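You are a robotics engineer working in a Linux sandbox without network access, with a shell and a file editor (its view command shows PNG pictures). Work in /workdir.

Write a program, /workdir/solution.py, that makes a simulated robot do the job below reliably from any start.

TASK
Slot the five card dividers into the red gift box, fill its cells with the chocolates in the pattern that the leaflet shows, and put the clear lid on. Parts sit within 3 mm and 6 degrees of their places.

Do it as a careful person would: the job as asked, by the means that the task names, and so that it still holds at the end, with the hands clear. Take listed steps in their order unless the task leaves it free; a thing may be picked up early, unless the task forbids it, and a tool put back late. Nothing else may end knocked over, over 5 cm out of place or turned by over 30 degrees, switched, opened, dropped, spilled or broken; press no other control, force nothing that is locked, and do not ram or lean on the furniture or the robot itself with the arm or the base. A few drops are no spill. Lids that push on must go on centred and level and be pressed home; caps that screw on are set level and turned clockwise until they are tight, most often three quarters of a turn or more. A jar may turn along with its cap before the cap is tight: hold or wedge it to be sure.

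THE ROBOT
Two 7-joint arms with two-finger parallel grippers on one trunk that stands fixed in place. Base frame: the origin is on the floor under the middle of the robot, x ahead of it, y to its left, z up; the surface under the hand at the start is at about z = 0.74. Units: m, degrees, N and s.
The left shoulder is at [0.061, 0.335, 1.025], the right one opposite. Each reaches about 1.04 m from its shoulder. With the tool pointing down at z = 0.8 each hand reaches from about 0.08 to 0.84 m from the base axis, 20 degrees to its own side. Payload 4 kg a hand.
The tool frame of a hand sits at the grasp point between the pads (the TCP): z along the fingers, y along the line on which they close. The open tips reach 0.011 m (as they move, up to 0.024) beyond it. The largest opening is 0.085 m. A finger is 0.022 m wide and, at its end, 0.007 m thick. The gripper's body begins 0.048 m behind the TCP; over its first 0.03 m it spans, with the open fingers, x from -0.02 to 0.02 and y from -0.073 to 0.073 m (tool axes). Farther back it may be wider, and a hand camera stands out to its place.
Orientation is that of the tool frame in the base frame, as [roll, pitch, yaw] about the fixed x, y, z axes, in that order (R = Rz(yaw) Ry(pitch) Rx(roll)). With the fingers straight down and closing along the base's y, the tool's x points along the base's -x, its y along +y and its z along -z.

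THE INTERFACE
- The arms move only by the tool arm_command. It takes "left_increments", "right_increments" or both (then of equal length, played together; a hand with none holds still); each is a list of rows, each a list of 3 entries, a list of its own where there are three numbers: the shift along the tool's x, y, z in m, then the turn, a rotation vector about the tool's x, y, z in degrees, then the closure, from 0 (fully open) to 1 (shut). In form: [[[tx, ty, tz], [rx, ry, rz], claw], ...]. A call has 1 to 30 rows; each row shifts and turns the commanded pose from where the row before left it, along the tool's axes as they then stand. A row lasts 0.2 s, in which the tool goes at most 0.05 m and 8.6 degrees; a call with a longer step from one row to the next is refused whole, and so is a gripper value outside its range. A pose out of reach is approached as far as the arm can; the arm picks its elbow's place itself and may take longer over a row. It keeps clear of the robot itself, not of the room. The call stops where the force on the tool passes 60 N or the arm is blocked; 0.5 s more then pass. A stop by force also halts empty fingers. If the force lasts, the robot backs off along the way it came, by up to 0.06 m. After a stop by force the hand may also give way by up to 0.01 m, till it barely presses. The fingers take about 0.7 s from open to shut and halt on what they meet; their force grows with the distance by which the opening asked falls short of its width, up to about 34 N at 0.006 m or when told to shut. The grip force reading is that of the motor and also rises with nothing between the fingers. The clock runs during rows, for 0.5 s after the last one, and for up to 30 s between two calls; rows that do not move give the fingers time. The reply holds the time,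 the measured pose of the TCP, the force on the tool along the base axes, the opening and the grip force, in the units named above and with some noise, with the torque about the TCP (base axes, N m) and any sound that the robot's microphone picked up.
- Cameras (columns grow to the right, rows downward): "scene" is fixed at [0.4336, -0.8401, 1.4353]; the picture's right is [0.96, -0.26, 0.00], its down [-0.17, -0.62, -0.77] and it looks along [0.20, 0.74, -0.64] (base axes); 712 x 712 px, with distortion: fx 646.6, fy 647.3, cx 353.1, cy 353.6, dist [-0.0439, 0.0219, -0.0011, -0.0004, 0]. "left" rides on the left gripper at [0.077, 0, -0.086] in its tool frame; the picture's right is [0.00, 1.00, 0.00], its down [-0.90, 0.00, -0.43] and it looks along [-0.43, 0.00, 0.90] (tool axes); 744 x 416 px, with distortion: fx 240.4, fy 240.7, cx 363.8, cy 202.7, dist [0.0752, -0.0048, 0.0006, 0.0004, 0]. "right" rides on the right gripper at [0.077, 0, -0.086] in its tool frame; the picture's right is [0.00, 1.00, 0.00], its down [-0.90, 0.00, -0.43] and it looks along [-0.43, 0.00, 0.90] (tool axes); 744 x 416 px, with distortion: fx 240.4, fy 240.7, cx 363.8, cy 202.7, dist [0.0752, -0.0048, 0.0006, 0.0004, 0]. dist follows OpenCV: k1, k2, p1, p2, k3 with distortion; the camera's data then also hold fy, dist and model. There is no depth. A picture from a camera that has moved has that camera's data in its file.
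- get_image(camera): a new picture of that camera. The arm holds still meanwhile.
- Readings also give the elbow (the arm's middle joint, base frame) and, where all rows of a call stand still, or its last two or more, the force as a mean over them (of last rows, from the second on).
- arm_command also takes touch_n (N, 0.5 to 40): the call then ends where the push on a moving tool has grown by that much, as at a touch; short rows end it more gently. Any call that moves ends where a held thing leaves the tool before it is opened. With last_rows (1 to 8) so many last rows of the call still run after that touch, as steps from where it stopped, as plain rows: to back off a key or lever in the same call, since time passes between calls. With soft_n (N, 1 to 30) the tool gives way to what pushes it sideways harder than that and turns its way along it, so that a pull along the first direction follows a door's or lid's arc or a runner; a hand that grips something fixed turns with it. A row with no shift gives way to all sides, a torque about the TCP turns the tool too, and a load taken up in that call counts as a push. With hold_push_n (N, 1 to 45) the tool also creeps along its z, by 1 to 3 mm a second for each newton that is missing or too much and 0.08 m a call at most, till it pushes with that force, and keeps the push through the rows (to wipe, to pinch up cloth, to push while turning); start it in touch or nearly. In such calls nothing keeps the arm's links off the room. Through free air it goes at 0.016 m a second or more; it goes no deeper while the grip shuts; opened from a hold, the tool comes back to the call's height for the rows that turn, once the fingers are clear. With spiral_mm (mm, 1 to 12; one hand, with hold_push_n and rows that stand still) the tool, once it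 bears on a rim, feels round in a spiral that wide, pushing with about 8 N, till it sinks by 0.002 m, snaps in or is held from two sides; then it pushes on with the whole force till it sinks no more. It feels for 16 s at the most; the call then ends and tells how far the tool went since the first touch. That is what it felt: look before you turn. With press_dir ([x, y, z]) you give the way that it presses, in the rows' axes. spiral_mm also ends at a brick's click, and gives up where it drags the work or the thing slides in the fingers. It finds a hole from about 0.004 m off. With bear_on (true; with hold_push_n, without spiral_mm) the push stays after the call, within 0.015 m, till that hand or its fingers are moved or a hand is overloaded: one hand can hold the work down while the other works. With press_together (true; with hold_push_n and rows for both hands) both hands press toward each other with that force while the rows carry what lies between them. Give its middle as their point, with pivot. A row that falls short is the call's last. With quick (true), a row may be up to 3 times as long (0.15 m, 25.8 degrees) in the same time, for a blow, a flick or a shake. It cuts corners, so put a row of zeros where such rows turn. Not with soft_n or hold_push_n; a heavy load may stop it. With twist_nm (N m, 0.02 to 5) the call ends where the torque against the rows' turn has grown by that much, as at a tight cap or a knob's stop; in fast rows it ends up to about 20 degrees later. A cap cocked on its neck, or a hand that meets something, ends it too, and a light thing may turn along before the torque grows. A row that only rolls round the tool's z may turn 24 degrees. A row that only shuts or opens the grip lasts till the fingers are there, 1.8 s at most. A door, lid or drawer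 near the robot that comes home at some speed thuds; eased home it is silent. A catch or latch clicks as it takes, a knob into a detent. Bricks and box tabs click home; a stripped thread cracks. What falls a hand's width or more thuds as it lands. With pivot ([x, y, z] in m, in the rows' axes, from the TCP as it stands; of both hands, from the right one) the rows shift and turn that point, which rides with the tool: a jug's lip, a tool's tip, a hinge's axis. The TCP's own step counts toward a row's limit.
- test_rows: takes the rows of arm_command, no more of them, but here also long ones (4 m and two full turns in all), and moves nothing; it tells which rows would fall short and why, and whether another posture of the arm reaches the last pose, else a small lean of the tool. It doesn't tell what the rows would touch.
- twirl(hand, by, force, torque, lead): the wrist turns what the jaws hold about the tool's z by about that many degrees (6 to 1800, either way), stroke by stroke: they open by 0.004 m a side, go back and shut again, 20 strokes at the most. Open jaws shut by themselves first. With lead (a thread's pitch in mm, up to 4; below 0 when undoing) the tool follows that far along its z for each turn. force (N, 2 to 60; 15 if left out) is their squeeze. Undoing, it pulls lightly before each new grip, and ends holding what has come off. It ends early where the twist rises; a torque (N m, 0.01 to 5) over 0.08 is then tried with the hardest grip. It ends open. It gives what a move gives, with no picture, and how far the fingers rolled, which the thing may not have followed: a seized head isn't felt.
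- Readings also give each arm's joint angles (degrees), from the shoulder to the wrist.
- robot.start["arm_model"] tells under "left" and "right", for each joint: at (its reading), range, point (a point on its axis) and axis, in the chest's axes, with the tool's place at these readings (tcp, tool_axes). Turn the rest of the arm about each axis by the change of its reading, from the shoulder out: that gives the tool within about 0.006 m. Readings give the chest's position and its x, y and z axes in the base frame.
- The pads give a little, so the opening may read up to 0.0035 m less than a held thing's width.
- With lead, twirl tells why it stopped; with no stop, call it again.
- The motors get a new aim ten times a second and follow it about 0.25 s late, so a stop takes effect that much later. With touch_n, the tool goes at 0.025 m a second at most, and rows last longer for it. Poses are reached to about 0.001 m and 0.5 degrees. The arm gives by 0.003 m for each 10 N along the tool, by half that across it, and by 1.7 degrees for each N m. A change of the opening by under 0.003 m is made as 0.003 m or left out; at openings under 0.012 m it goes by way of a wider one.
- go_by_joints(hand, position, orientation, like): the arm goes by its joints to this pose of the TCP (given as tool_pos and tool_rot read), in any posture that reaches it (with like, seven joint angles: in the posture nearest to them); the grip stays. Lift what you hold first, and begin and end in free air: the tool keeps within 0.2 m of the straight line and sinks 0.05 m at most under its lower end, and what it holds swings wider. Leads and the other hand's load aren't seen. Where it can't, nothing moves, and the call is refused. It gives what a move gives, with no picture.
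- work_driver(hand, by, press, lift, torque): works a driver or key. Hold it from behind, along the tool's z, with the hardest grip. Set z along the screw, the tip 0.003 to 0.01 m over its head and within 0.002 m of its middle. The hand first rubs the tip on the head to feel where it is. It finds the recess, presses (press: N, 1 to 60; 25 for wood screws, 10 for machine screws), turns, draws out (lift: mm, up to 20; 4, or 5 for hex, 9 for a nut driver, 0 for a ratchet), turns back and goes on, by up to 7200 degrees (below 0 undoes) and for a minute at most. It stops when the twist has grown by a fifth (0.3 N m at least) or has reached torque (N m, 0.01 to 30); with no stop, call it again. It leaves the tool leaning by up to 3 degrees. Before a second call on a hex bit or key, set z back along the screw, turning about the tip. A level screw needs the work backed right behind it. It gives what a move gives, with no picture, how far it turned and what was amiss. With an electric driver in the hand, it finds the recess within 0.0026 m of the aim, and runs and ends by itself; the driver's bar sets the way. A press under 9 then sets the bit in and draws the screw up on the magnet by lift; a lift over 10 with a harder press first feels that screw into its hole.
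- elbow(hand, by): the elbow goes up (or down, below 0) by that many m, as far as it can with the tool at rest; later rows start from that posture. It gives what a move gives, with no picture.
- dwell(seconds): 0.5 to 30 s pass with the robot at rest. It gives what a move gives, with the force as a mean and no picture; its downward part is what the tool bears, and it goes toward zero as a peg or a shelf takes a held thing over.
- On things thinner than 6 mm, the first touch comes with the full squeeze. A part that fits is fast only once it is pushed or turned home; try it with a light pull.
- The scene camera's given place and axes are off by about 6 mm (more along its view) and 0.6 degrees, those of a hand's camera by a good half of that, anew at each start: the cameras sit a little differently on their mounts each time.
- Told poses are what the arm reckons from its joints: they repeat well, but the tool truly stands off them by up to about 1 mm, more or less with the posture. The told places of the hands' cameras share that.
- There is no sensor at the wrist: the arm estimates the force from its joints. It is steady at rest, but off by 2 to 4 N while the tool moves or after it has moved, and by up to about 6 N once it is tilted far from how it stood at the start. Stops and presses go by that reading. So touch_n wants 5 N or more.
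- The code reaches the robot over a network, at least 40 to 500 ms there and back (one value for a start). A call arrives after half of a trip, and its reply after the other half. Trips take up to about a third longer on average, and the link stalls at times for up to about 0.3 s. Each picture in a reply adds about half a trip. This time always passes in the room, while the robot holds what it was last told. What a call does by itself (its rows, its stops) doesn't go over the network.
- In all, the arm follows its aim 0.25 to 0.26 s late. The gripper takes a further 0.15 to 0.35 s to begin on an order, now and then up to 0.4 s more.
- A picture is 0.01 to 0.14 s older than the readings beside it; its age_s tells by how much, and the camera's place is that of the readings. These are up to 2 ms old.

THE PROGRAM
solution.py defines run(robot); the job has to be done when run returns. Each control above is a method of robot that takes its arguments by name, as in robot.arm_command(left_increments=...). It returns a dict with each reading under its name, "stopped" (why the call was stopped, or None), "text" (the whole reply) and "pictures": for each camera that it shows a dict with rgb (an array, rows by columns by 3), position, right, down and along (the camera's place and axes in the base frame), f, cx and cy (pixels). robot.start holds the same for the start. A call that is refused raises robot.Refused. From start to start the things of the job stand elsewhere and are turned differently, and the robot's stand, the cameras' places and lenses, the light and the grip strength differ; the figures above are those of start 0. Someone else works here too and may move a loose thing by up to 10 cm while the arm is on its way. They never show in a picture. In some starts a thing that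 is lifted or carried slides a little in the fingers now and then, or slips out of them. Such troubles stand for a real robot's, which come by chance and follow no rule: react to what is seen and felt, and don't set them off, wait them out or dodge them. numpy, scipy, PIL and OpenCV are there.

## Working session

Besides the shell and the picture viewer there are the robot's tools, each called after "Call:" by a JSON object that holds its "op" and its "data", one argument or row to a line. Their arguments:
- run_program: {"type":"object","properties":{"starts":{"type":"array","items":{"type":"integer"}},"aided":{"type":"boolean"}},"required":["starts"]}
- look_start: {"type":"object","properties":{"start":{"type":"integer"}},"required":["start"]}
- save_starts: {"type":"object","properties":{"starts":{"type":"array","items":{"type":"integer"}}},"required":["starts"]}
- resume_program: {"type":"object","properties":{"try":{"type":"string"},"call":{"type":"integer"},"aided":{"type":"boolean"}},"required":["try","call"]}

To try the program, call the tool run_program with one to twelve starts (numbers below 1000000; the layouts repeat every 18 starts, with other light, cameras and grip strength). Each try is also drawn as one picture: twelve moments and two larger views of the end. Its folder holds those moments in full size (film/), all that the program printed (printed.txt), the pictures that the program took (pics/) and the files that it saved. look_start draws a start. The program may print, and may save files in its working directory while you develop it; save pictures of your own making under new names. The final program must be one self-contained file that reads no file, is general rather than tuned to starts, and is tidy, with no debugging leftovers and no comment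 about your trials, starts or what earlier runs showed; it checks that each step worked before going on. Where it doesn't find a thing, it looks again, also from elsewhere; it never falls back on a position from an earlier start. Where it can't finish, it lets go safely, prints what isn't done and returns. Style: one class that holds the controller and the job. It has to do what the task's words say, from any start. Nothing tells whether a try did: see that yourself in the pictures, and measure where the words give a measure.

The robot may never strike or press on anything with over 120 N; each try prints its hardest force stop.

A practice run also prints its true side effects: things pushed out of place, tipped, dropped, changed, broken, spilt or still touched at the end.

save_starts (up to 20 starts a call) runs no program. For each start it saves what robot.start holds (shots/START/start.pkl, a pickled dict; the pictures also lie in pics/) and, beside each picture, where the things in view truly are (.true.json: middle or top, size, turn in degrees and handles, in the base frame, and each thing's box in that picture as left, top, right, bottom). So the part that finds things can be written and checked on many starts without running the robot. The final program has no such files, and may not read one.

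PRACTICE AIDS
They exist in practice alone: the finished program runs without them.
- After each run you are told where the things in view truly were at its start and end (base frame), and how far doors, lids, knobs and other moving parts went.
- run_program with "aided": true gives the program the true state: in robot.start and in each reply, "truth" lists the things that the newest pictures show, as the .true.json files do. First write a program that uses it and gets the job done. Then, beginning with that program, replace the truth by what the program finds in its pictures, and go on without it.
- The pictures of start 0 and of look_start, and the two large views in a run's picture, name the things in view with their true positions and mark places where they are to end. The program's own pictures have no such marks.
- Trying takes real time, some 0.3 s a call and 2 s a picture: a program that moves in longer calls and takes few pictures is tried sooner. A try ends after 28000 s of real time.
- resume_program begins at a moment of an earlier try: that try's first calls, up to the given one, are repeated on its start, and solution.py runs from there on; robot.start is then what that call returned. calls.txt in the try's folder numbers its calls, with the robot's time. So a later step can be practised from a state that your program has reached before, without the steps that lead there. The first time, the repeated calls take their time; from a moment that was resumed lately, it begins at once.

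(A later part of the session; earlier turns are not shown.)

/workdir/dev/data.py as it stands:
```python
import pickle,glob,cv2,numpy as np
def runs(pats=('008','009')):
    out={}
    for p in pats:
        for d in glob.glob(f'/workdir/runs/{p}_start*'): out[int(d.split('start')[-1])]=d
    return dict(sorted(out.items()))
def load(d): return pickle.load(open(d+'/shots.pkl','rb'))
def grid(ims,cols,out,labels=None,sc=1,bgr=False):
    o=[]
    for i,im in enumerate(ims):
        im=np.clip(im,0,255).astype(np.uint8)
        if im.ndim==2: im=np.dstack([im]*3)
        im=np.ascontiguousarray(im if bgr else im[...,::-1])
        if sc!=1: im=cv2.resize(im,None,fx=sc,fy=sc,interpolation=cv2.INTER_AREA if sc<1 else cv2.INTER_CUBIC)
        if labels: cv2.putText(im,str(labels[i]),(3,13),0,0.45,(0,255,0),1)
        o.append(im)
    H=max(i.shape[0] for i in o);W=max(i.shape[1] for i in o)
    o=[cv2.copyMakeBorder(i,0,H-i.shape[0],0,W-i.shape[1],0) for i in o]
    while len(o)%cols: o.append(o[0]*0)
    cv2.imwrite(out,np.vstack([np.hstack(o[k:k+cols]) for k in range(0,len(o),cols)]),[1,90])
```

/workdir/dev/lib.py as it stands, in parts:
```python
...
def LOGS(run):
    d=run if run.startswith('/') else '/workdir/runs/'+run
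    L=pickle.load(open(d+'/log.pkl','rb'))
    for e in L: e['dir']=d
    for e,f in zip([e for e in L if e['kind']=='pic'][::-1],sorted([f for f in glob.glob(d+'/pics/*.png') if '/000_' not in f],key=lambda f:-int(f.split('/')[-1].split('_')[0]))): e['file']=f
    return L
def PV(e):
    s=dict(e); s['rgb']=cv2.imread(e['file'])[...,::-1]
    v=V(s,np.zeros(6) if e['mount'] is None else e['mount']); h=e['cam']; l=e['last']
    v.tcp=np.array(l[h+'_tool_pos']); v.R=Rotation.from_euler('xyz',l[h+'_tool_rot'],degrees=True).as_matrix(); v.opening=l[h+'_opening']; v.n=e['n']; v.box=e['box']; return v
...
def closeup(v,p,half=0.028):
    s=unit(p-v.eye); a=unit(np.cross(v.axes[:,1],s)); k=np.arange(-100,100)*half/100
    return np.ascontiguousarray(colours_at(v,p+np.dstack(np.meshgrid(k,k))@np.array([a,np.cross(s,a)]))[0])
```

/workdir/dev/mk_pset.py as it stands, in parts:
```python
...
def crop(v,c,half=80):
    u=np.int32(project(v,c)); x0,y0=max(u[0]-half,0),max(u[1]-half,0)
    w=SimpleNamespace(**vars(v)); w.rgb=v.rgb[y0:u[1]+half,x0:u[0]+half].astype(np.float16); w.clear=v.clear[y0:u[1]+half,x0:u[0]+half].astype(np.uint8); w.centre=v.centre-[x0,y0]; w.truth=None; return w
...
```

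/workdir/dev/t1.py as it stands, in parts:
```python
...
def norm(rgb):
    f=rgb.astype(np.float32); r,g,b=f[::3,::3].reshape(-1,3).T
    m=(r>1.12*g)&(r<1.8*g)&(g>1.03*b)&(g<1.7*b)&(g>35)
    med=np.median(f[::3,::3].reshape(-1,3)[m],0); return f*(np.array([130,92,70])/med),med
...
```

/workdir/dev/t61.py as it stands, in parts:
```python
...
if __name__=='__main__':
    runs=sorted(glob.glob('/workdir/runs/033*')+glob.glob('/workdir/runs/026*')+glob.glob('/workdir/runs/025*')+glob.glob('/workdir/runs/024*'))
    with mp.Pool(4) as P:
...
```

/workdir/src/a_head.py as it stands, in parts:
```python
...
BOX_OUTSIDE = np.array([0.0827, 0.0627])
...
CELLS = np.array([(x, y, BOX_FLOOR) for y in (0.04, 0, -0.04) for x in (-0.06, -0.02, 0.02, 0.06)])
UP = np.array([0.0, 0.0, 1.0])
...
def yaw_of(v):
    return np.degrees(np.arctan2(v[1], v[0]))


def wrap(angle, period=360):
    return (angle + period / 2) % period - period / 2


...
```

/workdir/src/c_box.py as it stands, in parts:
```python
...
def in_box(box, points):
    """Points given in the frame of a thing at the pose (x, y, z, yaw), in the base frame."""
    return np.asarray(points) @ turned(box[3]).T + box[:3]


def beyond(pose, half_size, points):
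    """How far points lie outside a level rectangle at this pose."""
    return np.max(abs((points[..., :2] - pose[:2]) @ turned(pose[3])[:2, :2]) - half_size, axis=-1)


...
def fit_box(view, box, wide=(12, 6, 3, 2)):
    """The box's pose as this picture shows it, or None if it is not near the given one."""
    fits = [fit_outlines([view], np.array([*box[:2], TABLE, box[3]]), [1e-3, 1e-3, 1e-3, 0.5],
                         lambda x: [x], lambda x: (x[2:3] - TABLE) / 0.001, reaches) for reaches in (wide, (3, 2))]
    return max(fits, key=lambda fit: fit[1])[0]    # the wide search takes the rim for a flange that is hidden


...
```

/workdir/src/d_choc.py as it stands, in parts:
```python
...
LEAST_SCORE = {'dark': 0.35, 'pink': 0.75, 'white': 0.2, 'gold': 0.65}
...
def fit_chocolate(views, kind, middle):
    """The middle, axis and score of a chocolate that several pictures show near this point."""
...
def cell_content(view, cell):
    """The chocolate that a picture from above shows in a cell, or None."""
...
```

```bash
cd /workdir/dev; grep -h -A3 "OOPS\|FAILED" ../runs/036*/notes.txt | grep -i "error" | sort | uniq -c; cat > mk_gset.py <<'E'
from mk_pset import *
gp=[];gq=[]
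for run in sorted(glob.glob('/workdir/runs/036*')+glob.glob('/workdir/runs/033*')+glob.glob('/workdir/runs/034*')):
    P=[];name=run[14:].replace('_start','/'); k=0; m=0; ne=0
    for e in LOGS(run):
        if e['kind']=='pic': P.append(e)
        if e['kind']!='note' or e['n']>1300: continue
        a=e['args']
        if a[0]=='gstudy': gp.append(dict(id='%s %d'%(name,e['n']),kind='gold',start=np.array([*a[2][:2],0.757]),c=a[2],tilt=int(np.degrees(np.arccos(np.clip(a[3][2],-1,1)))),axis=a[3],box=P[-1]['box'],views=[crop(PV(p),a[2]) for p in P[-3:]]))
        if a[0]=='examine' and a[1]=='gold' and '034' not in run and a[5]>0.65 and a[4][2]>0.99:
            gp.append(dict(id='%s %d'%(name,e['n']),kind='gold',start=np.array([*a[2][:2],0.757]),c=a[3]/1e3,tilt=0,axis=None,box=P[-1]['box'],views=[crop(PV(p),a[2]) for p in P[-3:]]))
        if a[0]=='gcell' or a[0]=='cell' and '033' in run and (a[2]=='gold' and a[3] and k<3 or a[3] is None and ne<5):
            idx=a[2] if a[0]=='gcell' else a[1]; v=PV(P[-1]); b=fit_box(v,v.box)
            if b is None: continue
            b[3]=v.box[3]+wrap(b[3]-v.box[3],180); cell=in_box(b,CELLS[idx])
            kind=a[1] if a[0]=='gcell' else a[3] and 'gold'; k+=bool(kind); ne+=not kind
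            gq.append(dict(id='%s %d'%(name,e['n']),kind=kind,cell=cell,yaw=b[3],c=None,tilt=kind and (int(np.degrees(np.arccos(np.clip(a[3][2],-1,1)))) if a[0]=='gcell' else 0),view=crop(v,cell)))
pickle.dump((gp,gq),open('/workdir/v/gset.pkl','wb')); print(len(gp),len(gq))
E
python mk_gset.py; cat > plib.py <<'E'
from lib import *
ps,qs=pickle.load(open('/workdir/v/pset.pkl','rb')); gp,gq=pickle.load(open('/workdir/v/gset.pkl','rb'))
ps=[s for s in ps if s['kind']!='gold' or s['tilt'] is not None]+gp; qs+=gq
for v in [v for s in ps for v in s['views']]+[s['view'] for s in qs]: v.rgb=v.rgb.astype(np.float32); v.clear=v.clear.astype(np.float32)
E
python - <<'E'
from plib import *
ims=[];lab=[]
for s in [s for s in gp if s['tilt']>135][:6]+[s for s in gp if 30<s['tilt']<135][:4]+[s for s in gp if s['tilt']<30][::12][:2]:
    for v in s['views']: ims.append(closeup(v,s['c'])); lab.append('%s t%d'%(s['id'][4:],s['tilt']))
for s in [s for s in gq if s['kind'] and s['tilt']>135][:12]+[s for s in gq if s['kind'] and 30<s['tilt']<135][:12]+[s for s in gq if s['kind'] and s['tilt']<30][::3][:12]:
    c=cell_content(s['view'],s['cell']); ims.append(closeup(s['view'],s['cell']+UP*0.012)); lab.append('t%d %s'%(s['tilt'],c and c.kind+' '+str(c.upright)))
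grid(ims,12,'/workdir/v/a.jpg',lab,0.65)
E
```

```text
50 144
```

View /workdir/v/a.jpg

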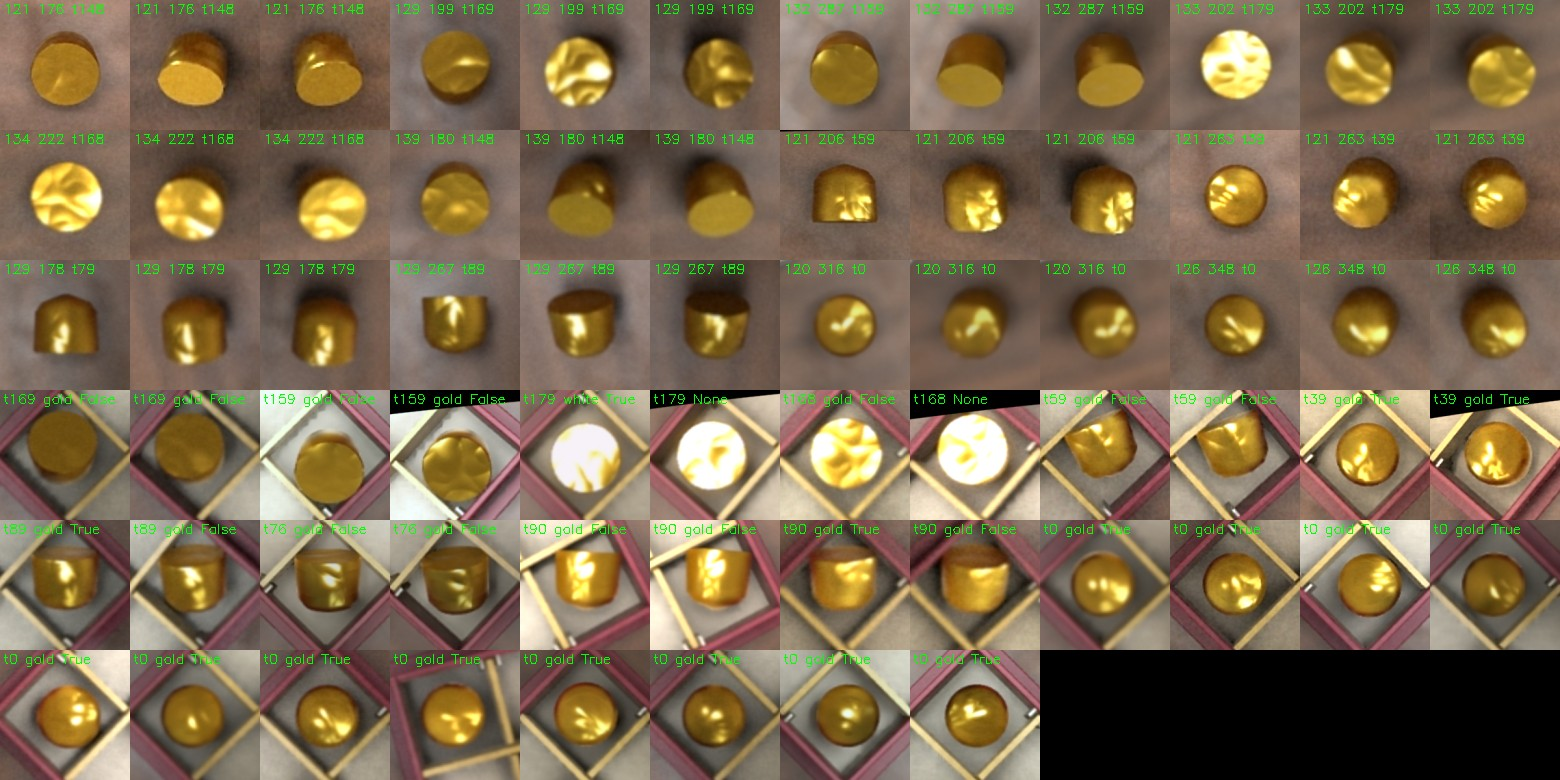

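```bash
cd /workdir/dev; cat > ev_p.py <<'E'
from plib import *
import multiprocessing as mp,time
cv2.setNumThreads(1)
for s in ps:
    if s['id']=='036/121 263': s['tilt']=0; s['axis']=None
def cls(t): return 'none' if t is None else 'up' if t<15 else 'lean' if t<60 else 'side' if t<135 else 'down'
def one(i):
    s=ps[i]; NOTES.clear(); c=fit_chocolate(s['views'],s['kind'],s['start']); return c.middle,c.axis,c.score,list(NOTES)
if __name__=='__main__':
    kinds=sys.argv[1].split(','); cap=int(sys.argv[2]); I=[]
    for k in kinds:
        for g in ('up','lean','side','down','none'):
            J=[i for i,s in enumerate(ps) if s['kind']==k and cls(s['tilt'])==g and (s['c'] is None or beyond(s['box'],BOX_OUTSIDE,s['c'])>0)]
            I+=J[::max(1,len(J)//cap)][:cap]
    t=time.time()
    with mp.Pool(2) as P: R=P.map(one,I,1)
    print('%.0fs'%(time.time()-t)); last=None; pickle.dump((I,R),open('/tmp/evp.pkl','wb'))
    for i,(m,a,sc,N) in zip(I,R):
        s=ps[i]; key=(s['kind'],cls(s['tilt']))
        if key!=last: print('\n',*key,end=': '); last=key
        ft=np.degrees(np.arccos(np.clip(a[2],-1,1)))
        if s['tilt'] is None: print('%.2f'%sc,end=' '); continue
        e=np.linalg.norm((m-s['c'])[:2])*1e3; ez=(m-s['c'])[2]*1e3; az=''
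        if s['axis'] is not None and key[1]=='side' and abs(wrap(yaw_of(a)-yaw_of(s['axis'])))>30: az='a%d'%wrap(yaw_of(a)-yaw_of(s['axis']))
        bad=abs(ft-s['tilt'])>28 or sc<LEAST_SCORE[s['kind']] or e>3 or abs(ez)>6 or az
        print('[#%d t%d f%d %s s%.2f e%.0f z%.0f]'%(i,s['tilt'],ft,az,sc,e,ez) if bad else '%.2f'%sc,end=' ')
    print()
E
python ev_p.py dark,pink,white,gold 20
```

```text
175s

 dark up: 0.61 0.70 0.74 0.76 0.59 0.69 0.63 0.61 0.54 0.61 0.70 0.72 0.61 0.67 0.61 0.51 0.61 0.58 0.55 0.66 
 dark lean: [#2 t30 f0  s0.51 e1 z-1] [#189 t33 f0  s0.49 e2 z-2] [#215 t30 f0  s0.58 e1 z-2] [#321 t33 f0  s0.51 e2 z0] 
 dark side: 0.56 0.57 [#175 t91 f0  s0.58 e2 z2] [#218 t91 f45  s0.52 e1 z-3] [#241 t91 f0  s0.58 e2 z1] 0.66 0.64 0.65 0.66 [#286 t91 f0 a-79 s0.54 e2 z1] 0.65 0.57 [#319 t133 f130 a-171 s0.68 e1 z3] [#322 t133 f132 a115 s0.70 e2 z1] 0.59 0.74 [#342 t133 f128 a-142 s0.72 e1 z2] 0.68 0.69 
 dark down: [#176 t162 f145  s0.47 e5 z-15] [#177 t162 f0  s0.64 e2 z8] [#178 t162 f0  s0.64 e3 z8] [#188 t161 f0  s0.44 e5 z11] [#270 t180 f0  s0.24 e3 z1] [#297 t180 f0  s0.12 e2 z10] [#325 t180 f0  s0.19 e2 z10] [#348 t180 f0  s0.03 e8 z-4] 
 dark none: -0.62 -0.56 -0.62 -0.16 -0.61 -0.38 -0.22 0.23 0.14 -0.63 -0.45 -0.22 -0.45 -0.56 -0.34 -0.45 -0.39 0.79 -0.48 0.79 
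 pink up: 1.24 1.16 1.40 1.19 1.36 1.27 1.38 1.30 1.36 1.13 1.13 1.33 1.25 1.28 1.28 1.19 1.27 1.37 1.21 1.25 
 pink lean: 1.38 
 pink side: 1.25 1.12 1.19 1.31 1.30 1.32 1.31 1.21 1.31 [#327 t92 f102 a-172 s1.33 e2 z2] 1.23 1.33 1.20 1.27 
 pink down: 0.87 1.24 1.23 1.23 1.25 1.30 1.33 1.38 1.39 1.38 1.39 1.34 
 pink none: 0.79 0.01 0.30 -1.15 -1.16 -0.01 0.29 0.34 -1.15 0.28 -0.38 1.04 0.52 0.44 0.75 0.74 0.61 1.19 1.25 1.24 
 white up: 0.98 0.94 0.96 0.87 0.95 0.92 1.02 1.01 1.04 1.00 0.95 0.90 0.96 0.83 0.91 0.91 0.98 0.92 0.99 0.84 
 white side: 0.67 0.36 0.44 0.45 0.43 0.83 0.39 0.66 0.48 0.66 0.44 
 white down: [#282 t180 f164  s0.02 e1 z4] [#314 t180 f165  s0.02 e2 z5] [#337 t180 f162  s0.02 e2 z5] [#339 t153 f145  s0.05 e0 z2] [#357 t153 f150  s0.13 e1 z3] 
 white none: 0.79 0.70 0.94 0.97 
 gold up: 1.06 0.98 0.99 1.03 1.01 1.01 1.06 1.04 0.98 1.05 0.98 1.00 0.92 1.04 0.97 1.01 1.01 1.05 0.91 0.99 
 gold lean: [#385 t59 f90  s1.10 e0 z-0] 
 gold side: 1.02 0.99 1.09 1.07 1.06 0.97 1.06 1.08 1.08 [#409 t60 f90  s1.08 e0 z3] 
 gold down: 1.22 [#389 t169 f13  s1.04 e0 z9] 1.21 0.89 [#404 t168 f14  s1.05 e1 z12] 1.21 
```

```bash
cd /workdir/dev; python - <<'E'
from plib import *
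ims=[];lab=[]
for i in (270,297,325,348,188,319,322,342,2,215,286,327):
    s=ps[i]
    for v in s['views']: ims.append(closeup(v,s['c'])); lab.append('#%d t%d'%(i,s['tilt']))
grid(ims,12,'/workdir/v/a.jpg',lab,0.65)
for i in (270,297,325,348): print([np.round(np.median(closeup(v,ps[i]['c'])[85:115,85:115],axis=(0,1))).tolist() for v in ps[i]['views']])
E
```

```text
[[98.0, 89.0, 90.0], [75.0, 64.0, 62.0], [67.0, 53.0, 51.0]]
[[122.0, 113.0, 110.0], [107.0, 99.0, 97.0], [68.0, 55.0, 52.0]]
[[91.0, 78.0, 73.0], [66.0, 56.0, 54.0], [74.0, 63.0, 61.0]]
[[155.0, 150.0, 155.0], [111.0, 105.0, 106.0], [53.0, 39.0, 35.0]]
```

View /workdir/v/a.jpg

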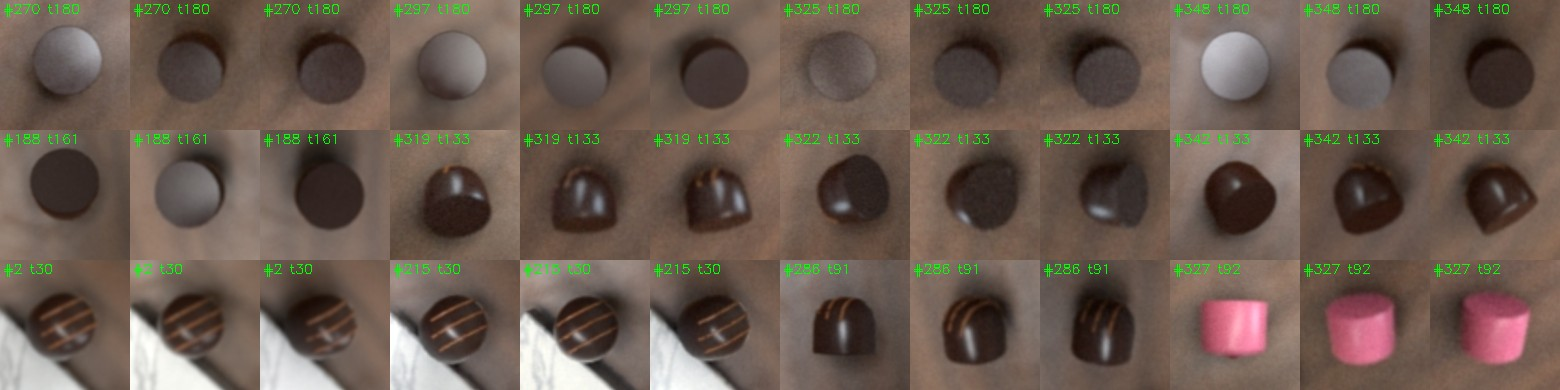

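```bash
cd /workdir; ls; wc -l src/*.py; cat src/a_head.py src/b_view.py
```

```text
dev
pics
runs
shots
solution.py
src
src_bak1
src_bak2
src_bak3
src_bak4
src_bak5
start0
v
   71 src/a_head.py
  141 src/b_view.py
  111 src/c_box.py
  175 src/d_choc.py
  128 src/e_bars.py
   65 src/f_leaflet.py
   95 src/g_plan.py
  805 src/h_job.py
 1591 total
"""Fills a gift box: five card dividers, twelve chocolates as on the leaflet, and the lid."""
from contextlib import suppress
from itertools import product
from types import SimpleNamespace

import cv2
import numpy as np
from scipy.ndimage import gaussian_filter1d
from scipy.optimize import differential_evolution, least_squares
from scipy.spatial.transform import Rotation

# The robot. Lengths are in metres and angles in degrees throughout.
SHOULDER = {'left': np.array([0.061, 0.335, 1.025]), 'right': np.array([0.061, -0.335, 1.025])}
SIDE = {'left': 1, 'right': -1}
OTHER = {'left': 'right', 'right': 'left'}
UPPER_ARM, FOREARM, HAND = 0.421, 0.314, 0.3095
FULL_OPENING = 0.0853
FINGER_WIDTH = 0.022

# The things. Heights count from the table.
TABLE = 0.74
SLAB, CLUTTER = 0.012, 0.038    # the marble slab, and the tallest thing that lies about
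TABLE_RGB = np.array([127.0, 100.0, 83.0])
PURPLE = np.array([0.77, -2.0, 1.23])    # a blend of r, g, b that is zero on wood and on grey
BOX_INSIDE = np.array([0.080, 0.060])
BOX_OUTSIDE = np.array([0.0827, 0.0627])
BOX_FLANGE = np.array([0.0905, 0.0705])
BOX_FLOOR, BOX_RIM = 0.004, 0.022
CELLS = np.array([(x, y, BOX_FLOOR) for y in (0.04, 0, -0.04) for x in (-0.06, -0.02, 0.02, 0.06)])
UP = np.array([0.0, 0.0, 1.0])


# ---------------------------------------------------------------- geometry

def unit(v):
    return v / np.linalg.norm(v, axis=-1, keepdims=True)


def heading(yaw):
    """The level unit vector at this yaw."""
    return np.array([np.cos(np.radians(yaw)), np.sin(np.radians(yaw)), 0.0])


def yaw_of(v):
    return np.degrees(np.arctan2(v[1], v[0]))


def wrap(angle, period=360):
    return (angle + period / 2) % period - period / 2


def turned(yaw):
    """The axes of a thing that stands upright at this yaw."""
    return np.column_stack([heading(yaw), heading(yaw + 90), UP])


def tool_axes(yaw, tilt=0.0):
    """Fingers down, the camera behind them looking toward yaw; tilt swings the tips that way."""
    c, s = np.cos(np.radians(tilt)), np.sin(np.radians(tilt))
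    return turned(yaw) @ np.array([[-c, 0, s], [0, 1, 0], [-s, 0, -c]])


def tip_reach(opening):
    """How far the fingertips stand beyond the tool point."""
    return np.interp(opening, [0.017, 0.029, 0.038, 0.051, 0.068, 0.085],
                     [0.0242, 0.0237, 0.0227, 0.0205, 0.0167, 0.0106])


def corner_drop(tilt):
    """How far a leaning fingertip's corner hangs under its middle."""
    return FINGER_WIDTH / 2 * abs(np.sin(np.radians(tilt)))
# ---------------------------------------------------------------- pictures

def make_view(picture, tool_pos, tool_rot, opening, mount):
    """A picture, levelled on the table's colour, with its camera and the pixels the hand hides."""
    rgb = picture['rgb'].astype(np.float32)
    coarse = rgb[::3, ::3].reshape(-1, 3)
    r, g, b = coarse.T
    wood = (r > 1.12 * g) & (r < 1.6 * g) & (g > 1.03 * b) & (g < 1.6 * b) & (g > 35)
    if wood.sum() > 500:
        rgb *= (TABLE_RGB / np.median(coarse[wood], axis=0)).astype(np.float32)
    axes = np.column_stack([picture['right'], picture['down'], picture['along']])
    view = SimpleNamespace(
        rgb=rgb, told=(np.array(picture['position']), Rotation.from_matrix(axes).as_matrix()),
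        focal=np.array([picture['f'], picture.get('fy', picture['f'])]),
        centre=np.array([picture['cx'], picture['cy']]),
        dist=np.array(picture.get('dist', np.zeros(5)), float))
    set_mount(view, mount)

    view.clear = np.ones(rgb.shape[:2], np.float32)
    tip, gap = tip_reach(opening), opening / 2
    parts = [[(0.016, -0.022, 0.022, -0.053), (0.034, -0.036, 0.036, -0.069)]]
    for side in (-1, 1):
        pad = (0.011, side * gap, side * (gap + 0.008), tip)
        heel = (0.012, side * gap, side * (gap + 0.016), tip - 0.038)
        joint = (0.016, side * (gap + 0.002), side * (gap + 0.028), tip - 0.046)
        root = (0.020, side * 0.011, side * (gap / 4 + 0.055), -0.068)
        parts += [[pad, heel], [joint, root]]
    for part in parts:
        corners = [(sign * x, y, z) for x, *ys, z in part for y in ys for sign in (-1, 1)]
        hide(view, np.array(corners) @ tool_rot.T + tool_pos)
    return view


def hide(view, corners):
    """Marks the pixels that a body with these corners covers as not to be used."""
    cv2.fillConvexPoly(view.clear, cv2.convexHull(np.int32(np.round(project(view, corners)))), 0)


def set_mount(view, mount):
    """Corrects the told camera pose by a shift and a rotation vector in the camera's axes."""
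    position, axes = view.told
    view.eye = position + axes @ mount[:3]
    view.axes = axes @ Rotation.from_rotvec(mount[3:]).as_matrix()


def project(view, points):
    q = (points - view.eye) @ view.axes
    depth = np.maximum(q[..., 2], 1e-3)
    x, y = q[..., 0] / depth, q[..., 1] / depth
    r2 = np.minimum(x * x + y * y, 4.0)
    k1, k2, p1, p2, k3 = view.dist
    bend = 1 + r2 * (k1 + r2 * (k2 + r2 * k3))
    bent = np.stack([x * bend + 2 * p1 * x * y + p2 * (r2 + 2 * x * x),
                     y * bend + 2 * p2 * x * y + p1 * (r2 + 2 * y * y)], axis=-1)
    return np.clip(bent * view.focal + view.centre, -2e4, 2e4)


def on_level(view, pixels, z):
    """Where the rays through these pixels meet the level plane at z."""
    (fx, fy), (cx, cy) = view.focal, view.centre
    matrix = np.array([[fx, 0, cx], [0, fy, cy], [0, 0, 1]])
    flat = cv2.undistortPoints(np.reshape(pixels, (-1, 1, 2)).astype(float), matrix, view.dist)[:, 0]
    rays = np.column_stack([flat, np.ones(len(flat))]) @ view.axes.T
    return view.eye + rays * ((z - view.eye[2]) / np.minimum(rays[:, 2:], -1e-3))


def sample(image, pixels):
    grid = pixels.reshape(len(pixels), -1, 2).astype(np.float32)
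    values = cv2.remap(image, grid[..., 0], grid[..., 1], cv2.INTER_LINEAR)
    return values.reshape(pixels.shape[:-1] + image.shape[2:])


def colours_at(view, points):
    """The colours seen at these points, and how freely each is seen (0 to 1)."""
    pixels = project(view, points)
    return sample(view.rgb, pixels), sample(view.clear, pixels)


def ramp(x, none, full):
    return np.clip((x - none) / (full - none), 0, 1)


def likeness(rgb, kind):
    """How much each colour is that of this kind of thing, from 0 to 1."""
    r, g, b = np.moveaxis(rgb + 3, -1, 0)
    warm, blue = np.log(r / g), np.log(b / g)
    purple = warm + 1.26 * blue    # zero on wood and on grey, below zero on yellow
    if kind == 'red':
        return ramp(purple, 0.16, 0.36) * ramp(r, 25, 40)
    if kind == 'pink':
        return ramp(purple, 0.22, 0.5) * ramp(r, 55, 85)
    if kind == 'berry':
        return ramp(warm, 0.8, 1.15)
    if kind == 'gold':
        return ramp(purple, -0.3, -0.8) * ramp(r, 30, 50)
    if kind == 'card':
        return ramp(rgb @ [0.47, -2.0, 1.69], -15, -55)    # zero on wood and on the box's cream floor
    if kind == 'white':
        return ramp(purple, -0.04, -0.13) * ramp(warm, 0.2, 0.13) * ramp(g, 80, 130) * ramp(purple, -0.55, -0.35)
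    if kind == 'dark':
        return ramp(g, 78, 50) * ramp(purple, 0.45, 0.3) * ramp(purple, -0.6, -0.3)
    if kind == 'pale':
        return ramp(warm, 0.2, 0.1) * ramp(g, 110, 150) * ramp(purple, -0.45, -0.3)
    if kind == 'marble':
        return ramp(abs(purple), 0.12, 0.06) * ramp(warm, 0.12, 0.06) * ramp(g, 60, 80)
    return ramp(abs(purple), 0.16, 0.09) * ramp(warm, 0.05, 0.12) * ramp(g, 38, 55) * ramp(g, 190, 160)


PLAN_STEP = 0.002
PLAN = np.dstack(np.meshgrid(np.arange(0.2, 1.05, PLAN_STEP), np.arange(-0.62, 0.62, PLAN_STEP)))


def plan_of(views, kind, z):
    """The table from above: the likeness to a kind at height z, and where it was seen at all."""
    points = np.dstack([PLAN, np.full(PLAN.shape[:2], z)])
    total, weight = 0, 0
    for view in views:
        rgb, clear = colours_at(view, points)
        steep = clear * ramp(unit(view.eye - points)[..., 2], 0.42, 1.0) ** 2
        total, weight = total + steep * likeness(rgb, kind), weight + steep
    return np.float32(total / np.maximum(weight, 1e-6)), np.float32(weight > 1e-4)


def best_match(plan, stencil):
    """The place, yaw and score at which stencil(along, across) answers most on the plan."""
    span = np.arange(-55, 56) * PLAN_STEP
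    grid = np.dstack(np.meshgrid(span, span))
    found = []
    for yaw in range(0, 180, 4):
        along, across = np.moveaxis(abs(grid @ turned(yaw)[:2, :2]), -1, 0)
        answer = cv2.filter2D(plan, -1, np.float32(stencil(along, across)), borderType=cv2.BORDER_CONSTANT)
        _, score, _, (col, row) = cv2.minMaxLoc(answer)
        found.append((score, *PLAN[row, col], yaw))
    score, *pose = max(found)
    return np.array(pose), score


def share(mask):
    return mask / mask.sum()
```

```bash
cd /workdir; cat src/d_choc.py
```

```text
# ---------------------------------------------------------------- chocolates

def dome(radius, shoulder, top, squareness=2.0):
    """A profile of (radius, height) pairs in mm: an upright side, rounded off from the shoulder on."""
    t = np.linspace(0, np.pi / 2, 7)
    rounded = np.clip([np.cos(t), np.sin(t)], 0, 1) ** (2 / squareness)
    return [(radius, 0), *zip(radius * rounded[0], shoulder + (top - shoulder) * rounded[1])]


def lathe(profile):
    """The points of a turned profile, about the middle of a chocolate."""
    return np.array([heading(a) * r + UP * h for r, h in profile for a in range(0, 360, 15)]) / 1e3 - UP * MIDDLE


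MIDDLE, RADIUS = 0.0115, 0.0137
PROFILE = {'dark': dome(13.7, 12, 23.5), 'gold': dome(13.1, 13, 23, 2.6),
           'pink': [(13.6, 0), (13.6, 18.5), (12, 20.3)], 'white': [(13, 8.5)] + dome(13.3, 11, 24.2)[1:]}
BODY = {kind: lathe(profile) for kind, profile in PROFILE.items()}
BERRY = lathe([(4.2, 20.3), (3, 22)])
CUP = lathe([(11, 0), (13.4, 8.5)])
TRUST = {'dark': (0.4, 8, 4), 'pink': (1, 4, 3), 'white': (1, 4, 0), 'gold': (1, 4, 0)}
LEAST_SCORE = {'dark': 0.35, 'pink': 0.75, 'white': 0.2, 'gold': 0.65}
LEAST_GAIN = {'dark': 0.075, 'pink': 0.06, 'white': 0.09, 'gold': 0.035}    # by which a lean must beat upright
PATCH_STEP = 0.0005
LEANS = np.array([heading(a) * np.sin(t) + UP * np.cos(t) for t in np.radians(np.arange(0, 181, 15))
                  for a in np.linspace(0, 360, max(1, int(24 * np.sin(t))), endpoint=False)])


def girth(kind, height):
    """A chocolate's radius at this height over its foot."""
    radii, heights = np.transpose(PROFILE[kind]) / 1e3
    return np.interp(height, heights, radii)


def rough_chocolates(views):
    """Everything in these pictures that may be a chocolate, the likeliest first."""
    span = np.arange(-13, 14) * PLAN_STEP
    away = np.hypot(*np.meshgrid(span, span))
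    found = []
    for view, kind in product(views, BODY):
        plan, seen = plan_of([view], kind, TABLE + 0.017)
        core, ring = (cv2.filter2D(np.dstack([plan, seen]), -1, np.float32(share(mask)))
                      for mask in (away < 0.011, abs(away - 0.023) < 0.003))
        score = (core[..., 0] - 2 * ring[..., 0]) * (ring[..., 1] > 0.75) * (core[..., 1] > 0.95)
        peaks = (score > 0.35) & (score == cv2.dilate(score, np.ones((13, 13))))
        for row, col in np.argwhere(peaks):
            weights = plan[max(row - 9, 0):row + 10, max(col - 9, 0):col + 10]
            places = PLAN[max(row - 9, 0):row + 10, max(col - 9, 0):col + 10]
            middle = np.append(np.tensordot(weights, places, 2) / weights.sum(), TABLE + 0.017)
            found.append(SimpleNamespace(kind=kind, middle=middle, score=score[row, col] * unit(view.eye - middle)[2]))
    kept = []
    for spot in sorted(found, key=lambda spot: -spot.score):
        if all(np.linalg.norm(spot.middle - other.middle) > 0.022 for other in kept):
            kept.append(spot)
    return kept


def disc(size):
    return cv2.getStructuringElement(cv2.MORPH_ELLIPSE, (size, size))


def filled(mask):
    """The convex hull of the mask's biggest piece."""
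    pieces = cv2.findContours(np.uint8(mask), cv2.RETR_EXTERNAL, cv2.CHAIN_APPROX_SIMPLE)[0]
    hull = np.zeros(mask.shape, np.float32)
    return cv2.fillConvexPoly(hull, cv2.convexHull(max(pieces, key=cv2.contourArea)), 1) if pieces else hull


def chocolate_patch(view, kind, middle, reach):
    """A square-on close-up round a point: evidence for a chocolate's body, outline and topping."""
    sight = unit(middle - view.eye)
    across = unit(np.cross(view.axes[:, 1], sight))
    axes = np.column_stack([across, np.cross(sight, across), sight])
    half = 40 + round(reach / PATCH_STEP)
    grid = np.dstack(np.meshgrid(*[np.arange(-half, half + 1) * PATCH_STEP] * 2))
    rgb, clear = colours_at(view, middle + grid @ axes[:, :2].T)
    topping = (likeness(rgb, 'berry') - 0.15) * (kind == 'pink')
    if kind == 'dark':
        lines = cv2.morphologyEx(rgb, cv2.MORPH_TOPHAT, disc(7)) @ [1, 0, -1]
        topping = ramp(lines, 6, max(16, 0.6 * lines.max()))
        rgb = cv2.morphologyEx(rgb, cv2.MORPH_OPEN, disc(9))
    body = likeness(rgb, kind)
    if kind == 'white':
        body = np.maximum(body, filled(body > 0.5) * ramp(rgb[..., 1], 120, 140))
    else:
        body = np.maximum(body, cv2.erode(filled(body > 0.5), disc(7)) * (kind != 'pink'))

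    smooth = cv2.GaussianBlur(np.log(rgb + 25), (0, 0), 1.0)
    outward = unit(grid + 1e-9)
    slope = np.gradient(smooth, axis=1) * outward[..., :1] + np.gradient(smooth, axis=0) * outward[..., 1:]
    outline = np.maximum(slope.sum(-1), 0) if kind == 'dark' else np.linalg.norm(slope, axis=-1)
    outline /= np.maximum(cv2.dilate(outline, np.ones((7, 7))), 0.08)
    evidence = np.dstack([2 * body - 1, outline - 0.4, topping]) * clear[..., None] * TRUST[kind]
    return np.float32(evidence), axes, np.linalg.norm(middle - view.eye)


def chocolate_stencil(kind, axis, axes, distance):
    """What that evidence should be for a chocolate whose top points along axis."""
    side = unit(np.cross(axis, [1.0, 0.013, 0.007]))
    turn = np.column_stack([side, np.cross(axis, side), axis]).T @ axes
    facing = -turn[2, 2]

    def drawn(part):
        q = part @ turn
        hull = cv2.convexHull(np.int32((q[:, :2] / (1 + q[:, 2:] / distance) / PATCH_STEP * 0.985 + 40) * 16))
        return cv2.fillConvexPoly(np.zeros((81, 81), np.float32), hull, 1, shift=4)

    body = drawn(BODY[kind])
    if kind == 'white' and facing < 0:
        body *= 1 - drawn(CUP)
    outline = np.hypot(*np.gradient(body))
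    if kind == 'dark':
        x, y = np.meshgrid(*[np.arange(-40, 41) * PATCH_STEP / RADIUS] * 2)
        normal = np.dstack([x, y, -np.sqrt(np.maximum(1 - x * x - y * y, 0))])
        topping = body * (normal @ turn[2] - 0.6)
    else:
        topping = drawn(BERRY) * (facing > 0.05)
    return np.float32(np.dstack([body, outline, topping]) / (np.pi * (RADIUS / PATCH_STEP) ** 2))


def match_chocolate(views, kind, middle, leans, shifts):
    """The best score and middle for each lean, among the shifts of the given middle."""
    reach = np.linalg.norm(shifts, axis=1).max() + PATCH_STEP
    scores = np.zeros((len(leans), len(shifts)))
    for view in views:
        evidence, axes, distance = chocolate_patch(view, kind, middle, reach)
        pixels = (shifts @ axes[:, :2] / PATCH_STEP + (len(evidence) - 81) / 2)[:, None]
        for row, axis in zip(scores, leans):
            answer = cv2.matchTemplate(evidence, chocolate_stencil(kind, axis, axes, distance), cv2.TM_CCORR)
            row += sample(answer, pixels)[:, 0] / len(views)
    return scores.max(1), middle + shifts[scores.argmax(1)]


def lattice(reach, step, axes=np.eye(3)):
    span = np.arange(-round(reach / step), round(reach / step) + 1) * step
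    return np.array(list(product(span, repeat=len(axes)))) @ axes


def fit_chocolate(views, kind, middle):
    """The middle, axis and score of a chocolate that several pictures show near this point."""
    for reach, step in ((0.014, 0.001), (0.004, 0.0005)):
        middle = match_chocolate(views, kind, middle, [UP], lattice(reach, step))[1][0]
    scores, middles = match_chocolate(views, kind, middle, LEANS, lattice(0.005, 0.0005))
    best = np.argmax(scores)
    leans = np.vstack([UP, unit(LEANS[best] + lattice(0.15, 0.15))])
    middle = middles[best]
    scores, middles = match_chocolate(views, kind, middle, leans, lattice(0.003, 0.00025))
    best = np.argmax(scores) if scores.max() > scores[0] + LEAST_GAIN[kind] else 0
    return SimpleNamespace(kind=kind, middle=middles[best], axis=leans[best], score=scores[best])


def find_truffle(view, middle):
    """A white truffle on the cream floor, by its dark rim: its middle and how distinct the rim is."""
    shifts = lattice(0.008, 0.0005, np.eye(3)[:2])
    rings = np.array([[heading(a) * r for a in range(0, 360, 10)] for r in (0.0115, 0.0133, 0.0141)])
    light = np.log(colours_at(view, middle + shifts[:, None, None] + rings)[0].sum(-1) + 10)
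    fall = np.clip(light[:, 0] - light[:, 1:].min(1), -0.1, 0.35)
    weights = np.exp(60 * fall.mean(1))
    return middle + weights @ shifts / weights.sum(), np.percentile(fall[weights.argmax()], 30)


def cell_content(view, cell):
    """The chocolate that a picture from above shows in a cell, or None."""
    middle, found = cell + UP * MIDDLE, []
    for kind in ('dark', 'pink', 'gold'):
        (score,), (place,) = match_chocolate([view], kind, middle, [UP], lattice(0.009, 0.00025, np.eye(3)[:2]))
        found.append((score - LEAST_SCORE[kind] * 0.8, kind, place, score))
    margin, kind, place, score = max(found, key=lambda f: f[0])
    if margin < 0:
        place, rim = find_truffle(view, middle)
        note('rim', rim)
        return SimpleNamespace(kind='white', middle=place, upright=True) if rim > 0.12 else None
    leaning = match_chocolate([view], kind, place, LEANS[LEANS[:, 2] < 0.8], lattice(0.003, 0.0005, np.eye(3)[:2]))[0]
    note('content', kind, score, leaning.max() - score)
    return SimpleNamespace(kind=kind, middle=place, upright=leaning.max() < score + 2 * LEAST_GAIN[kind])
```

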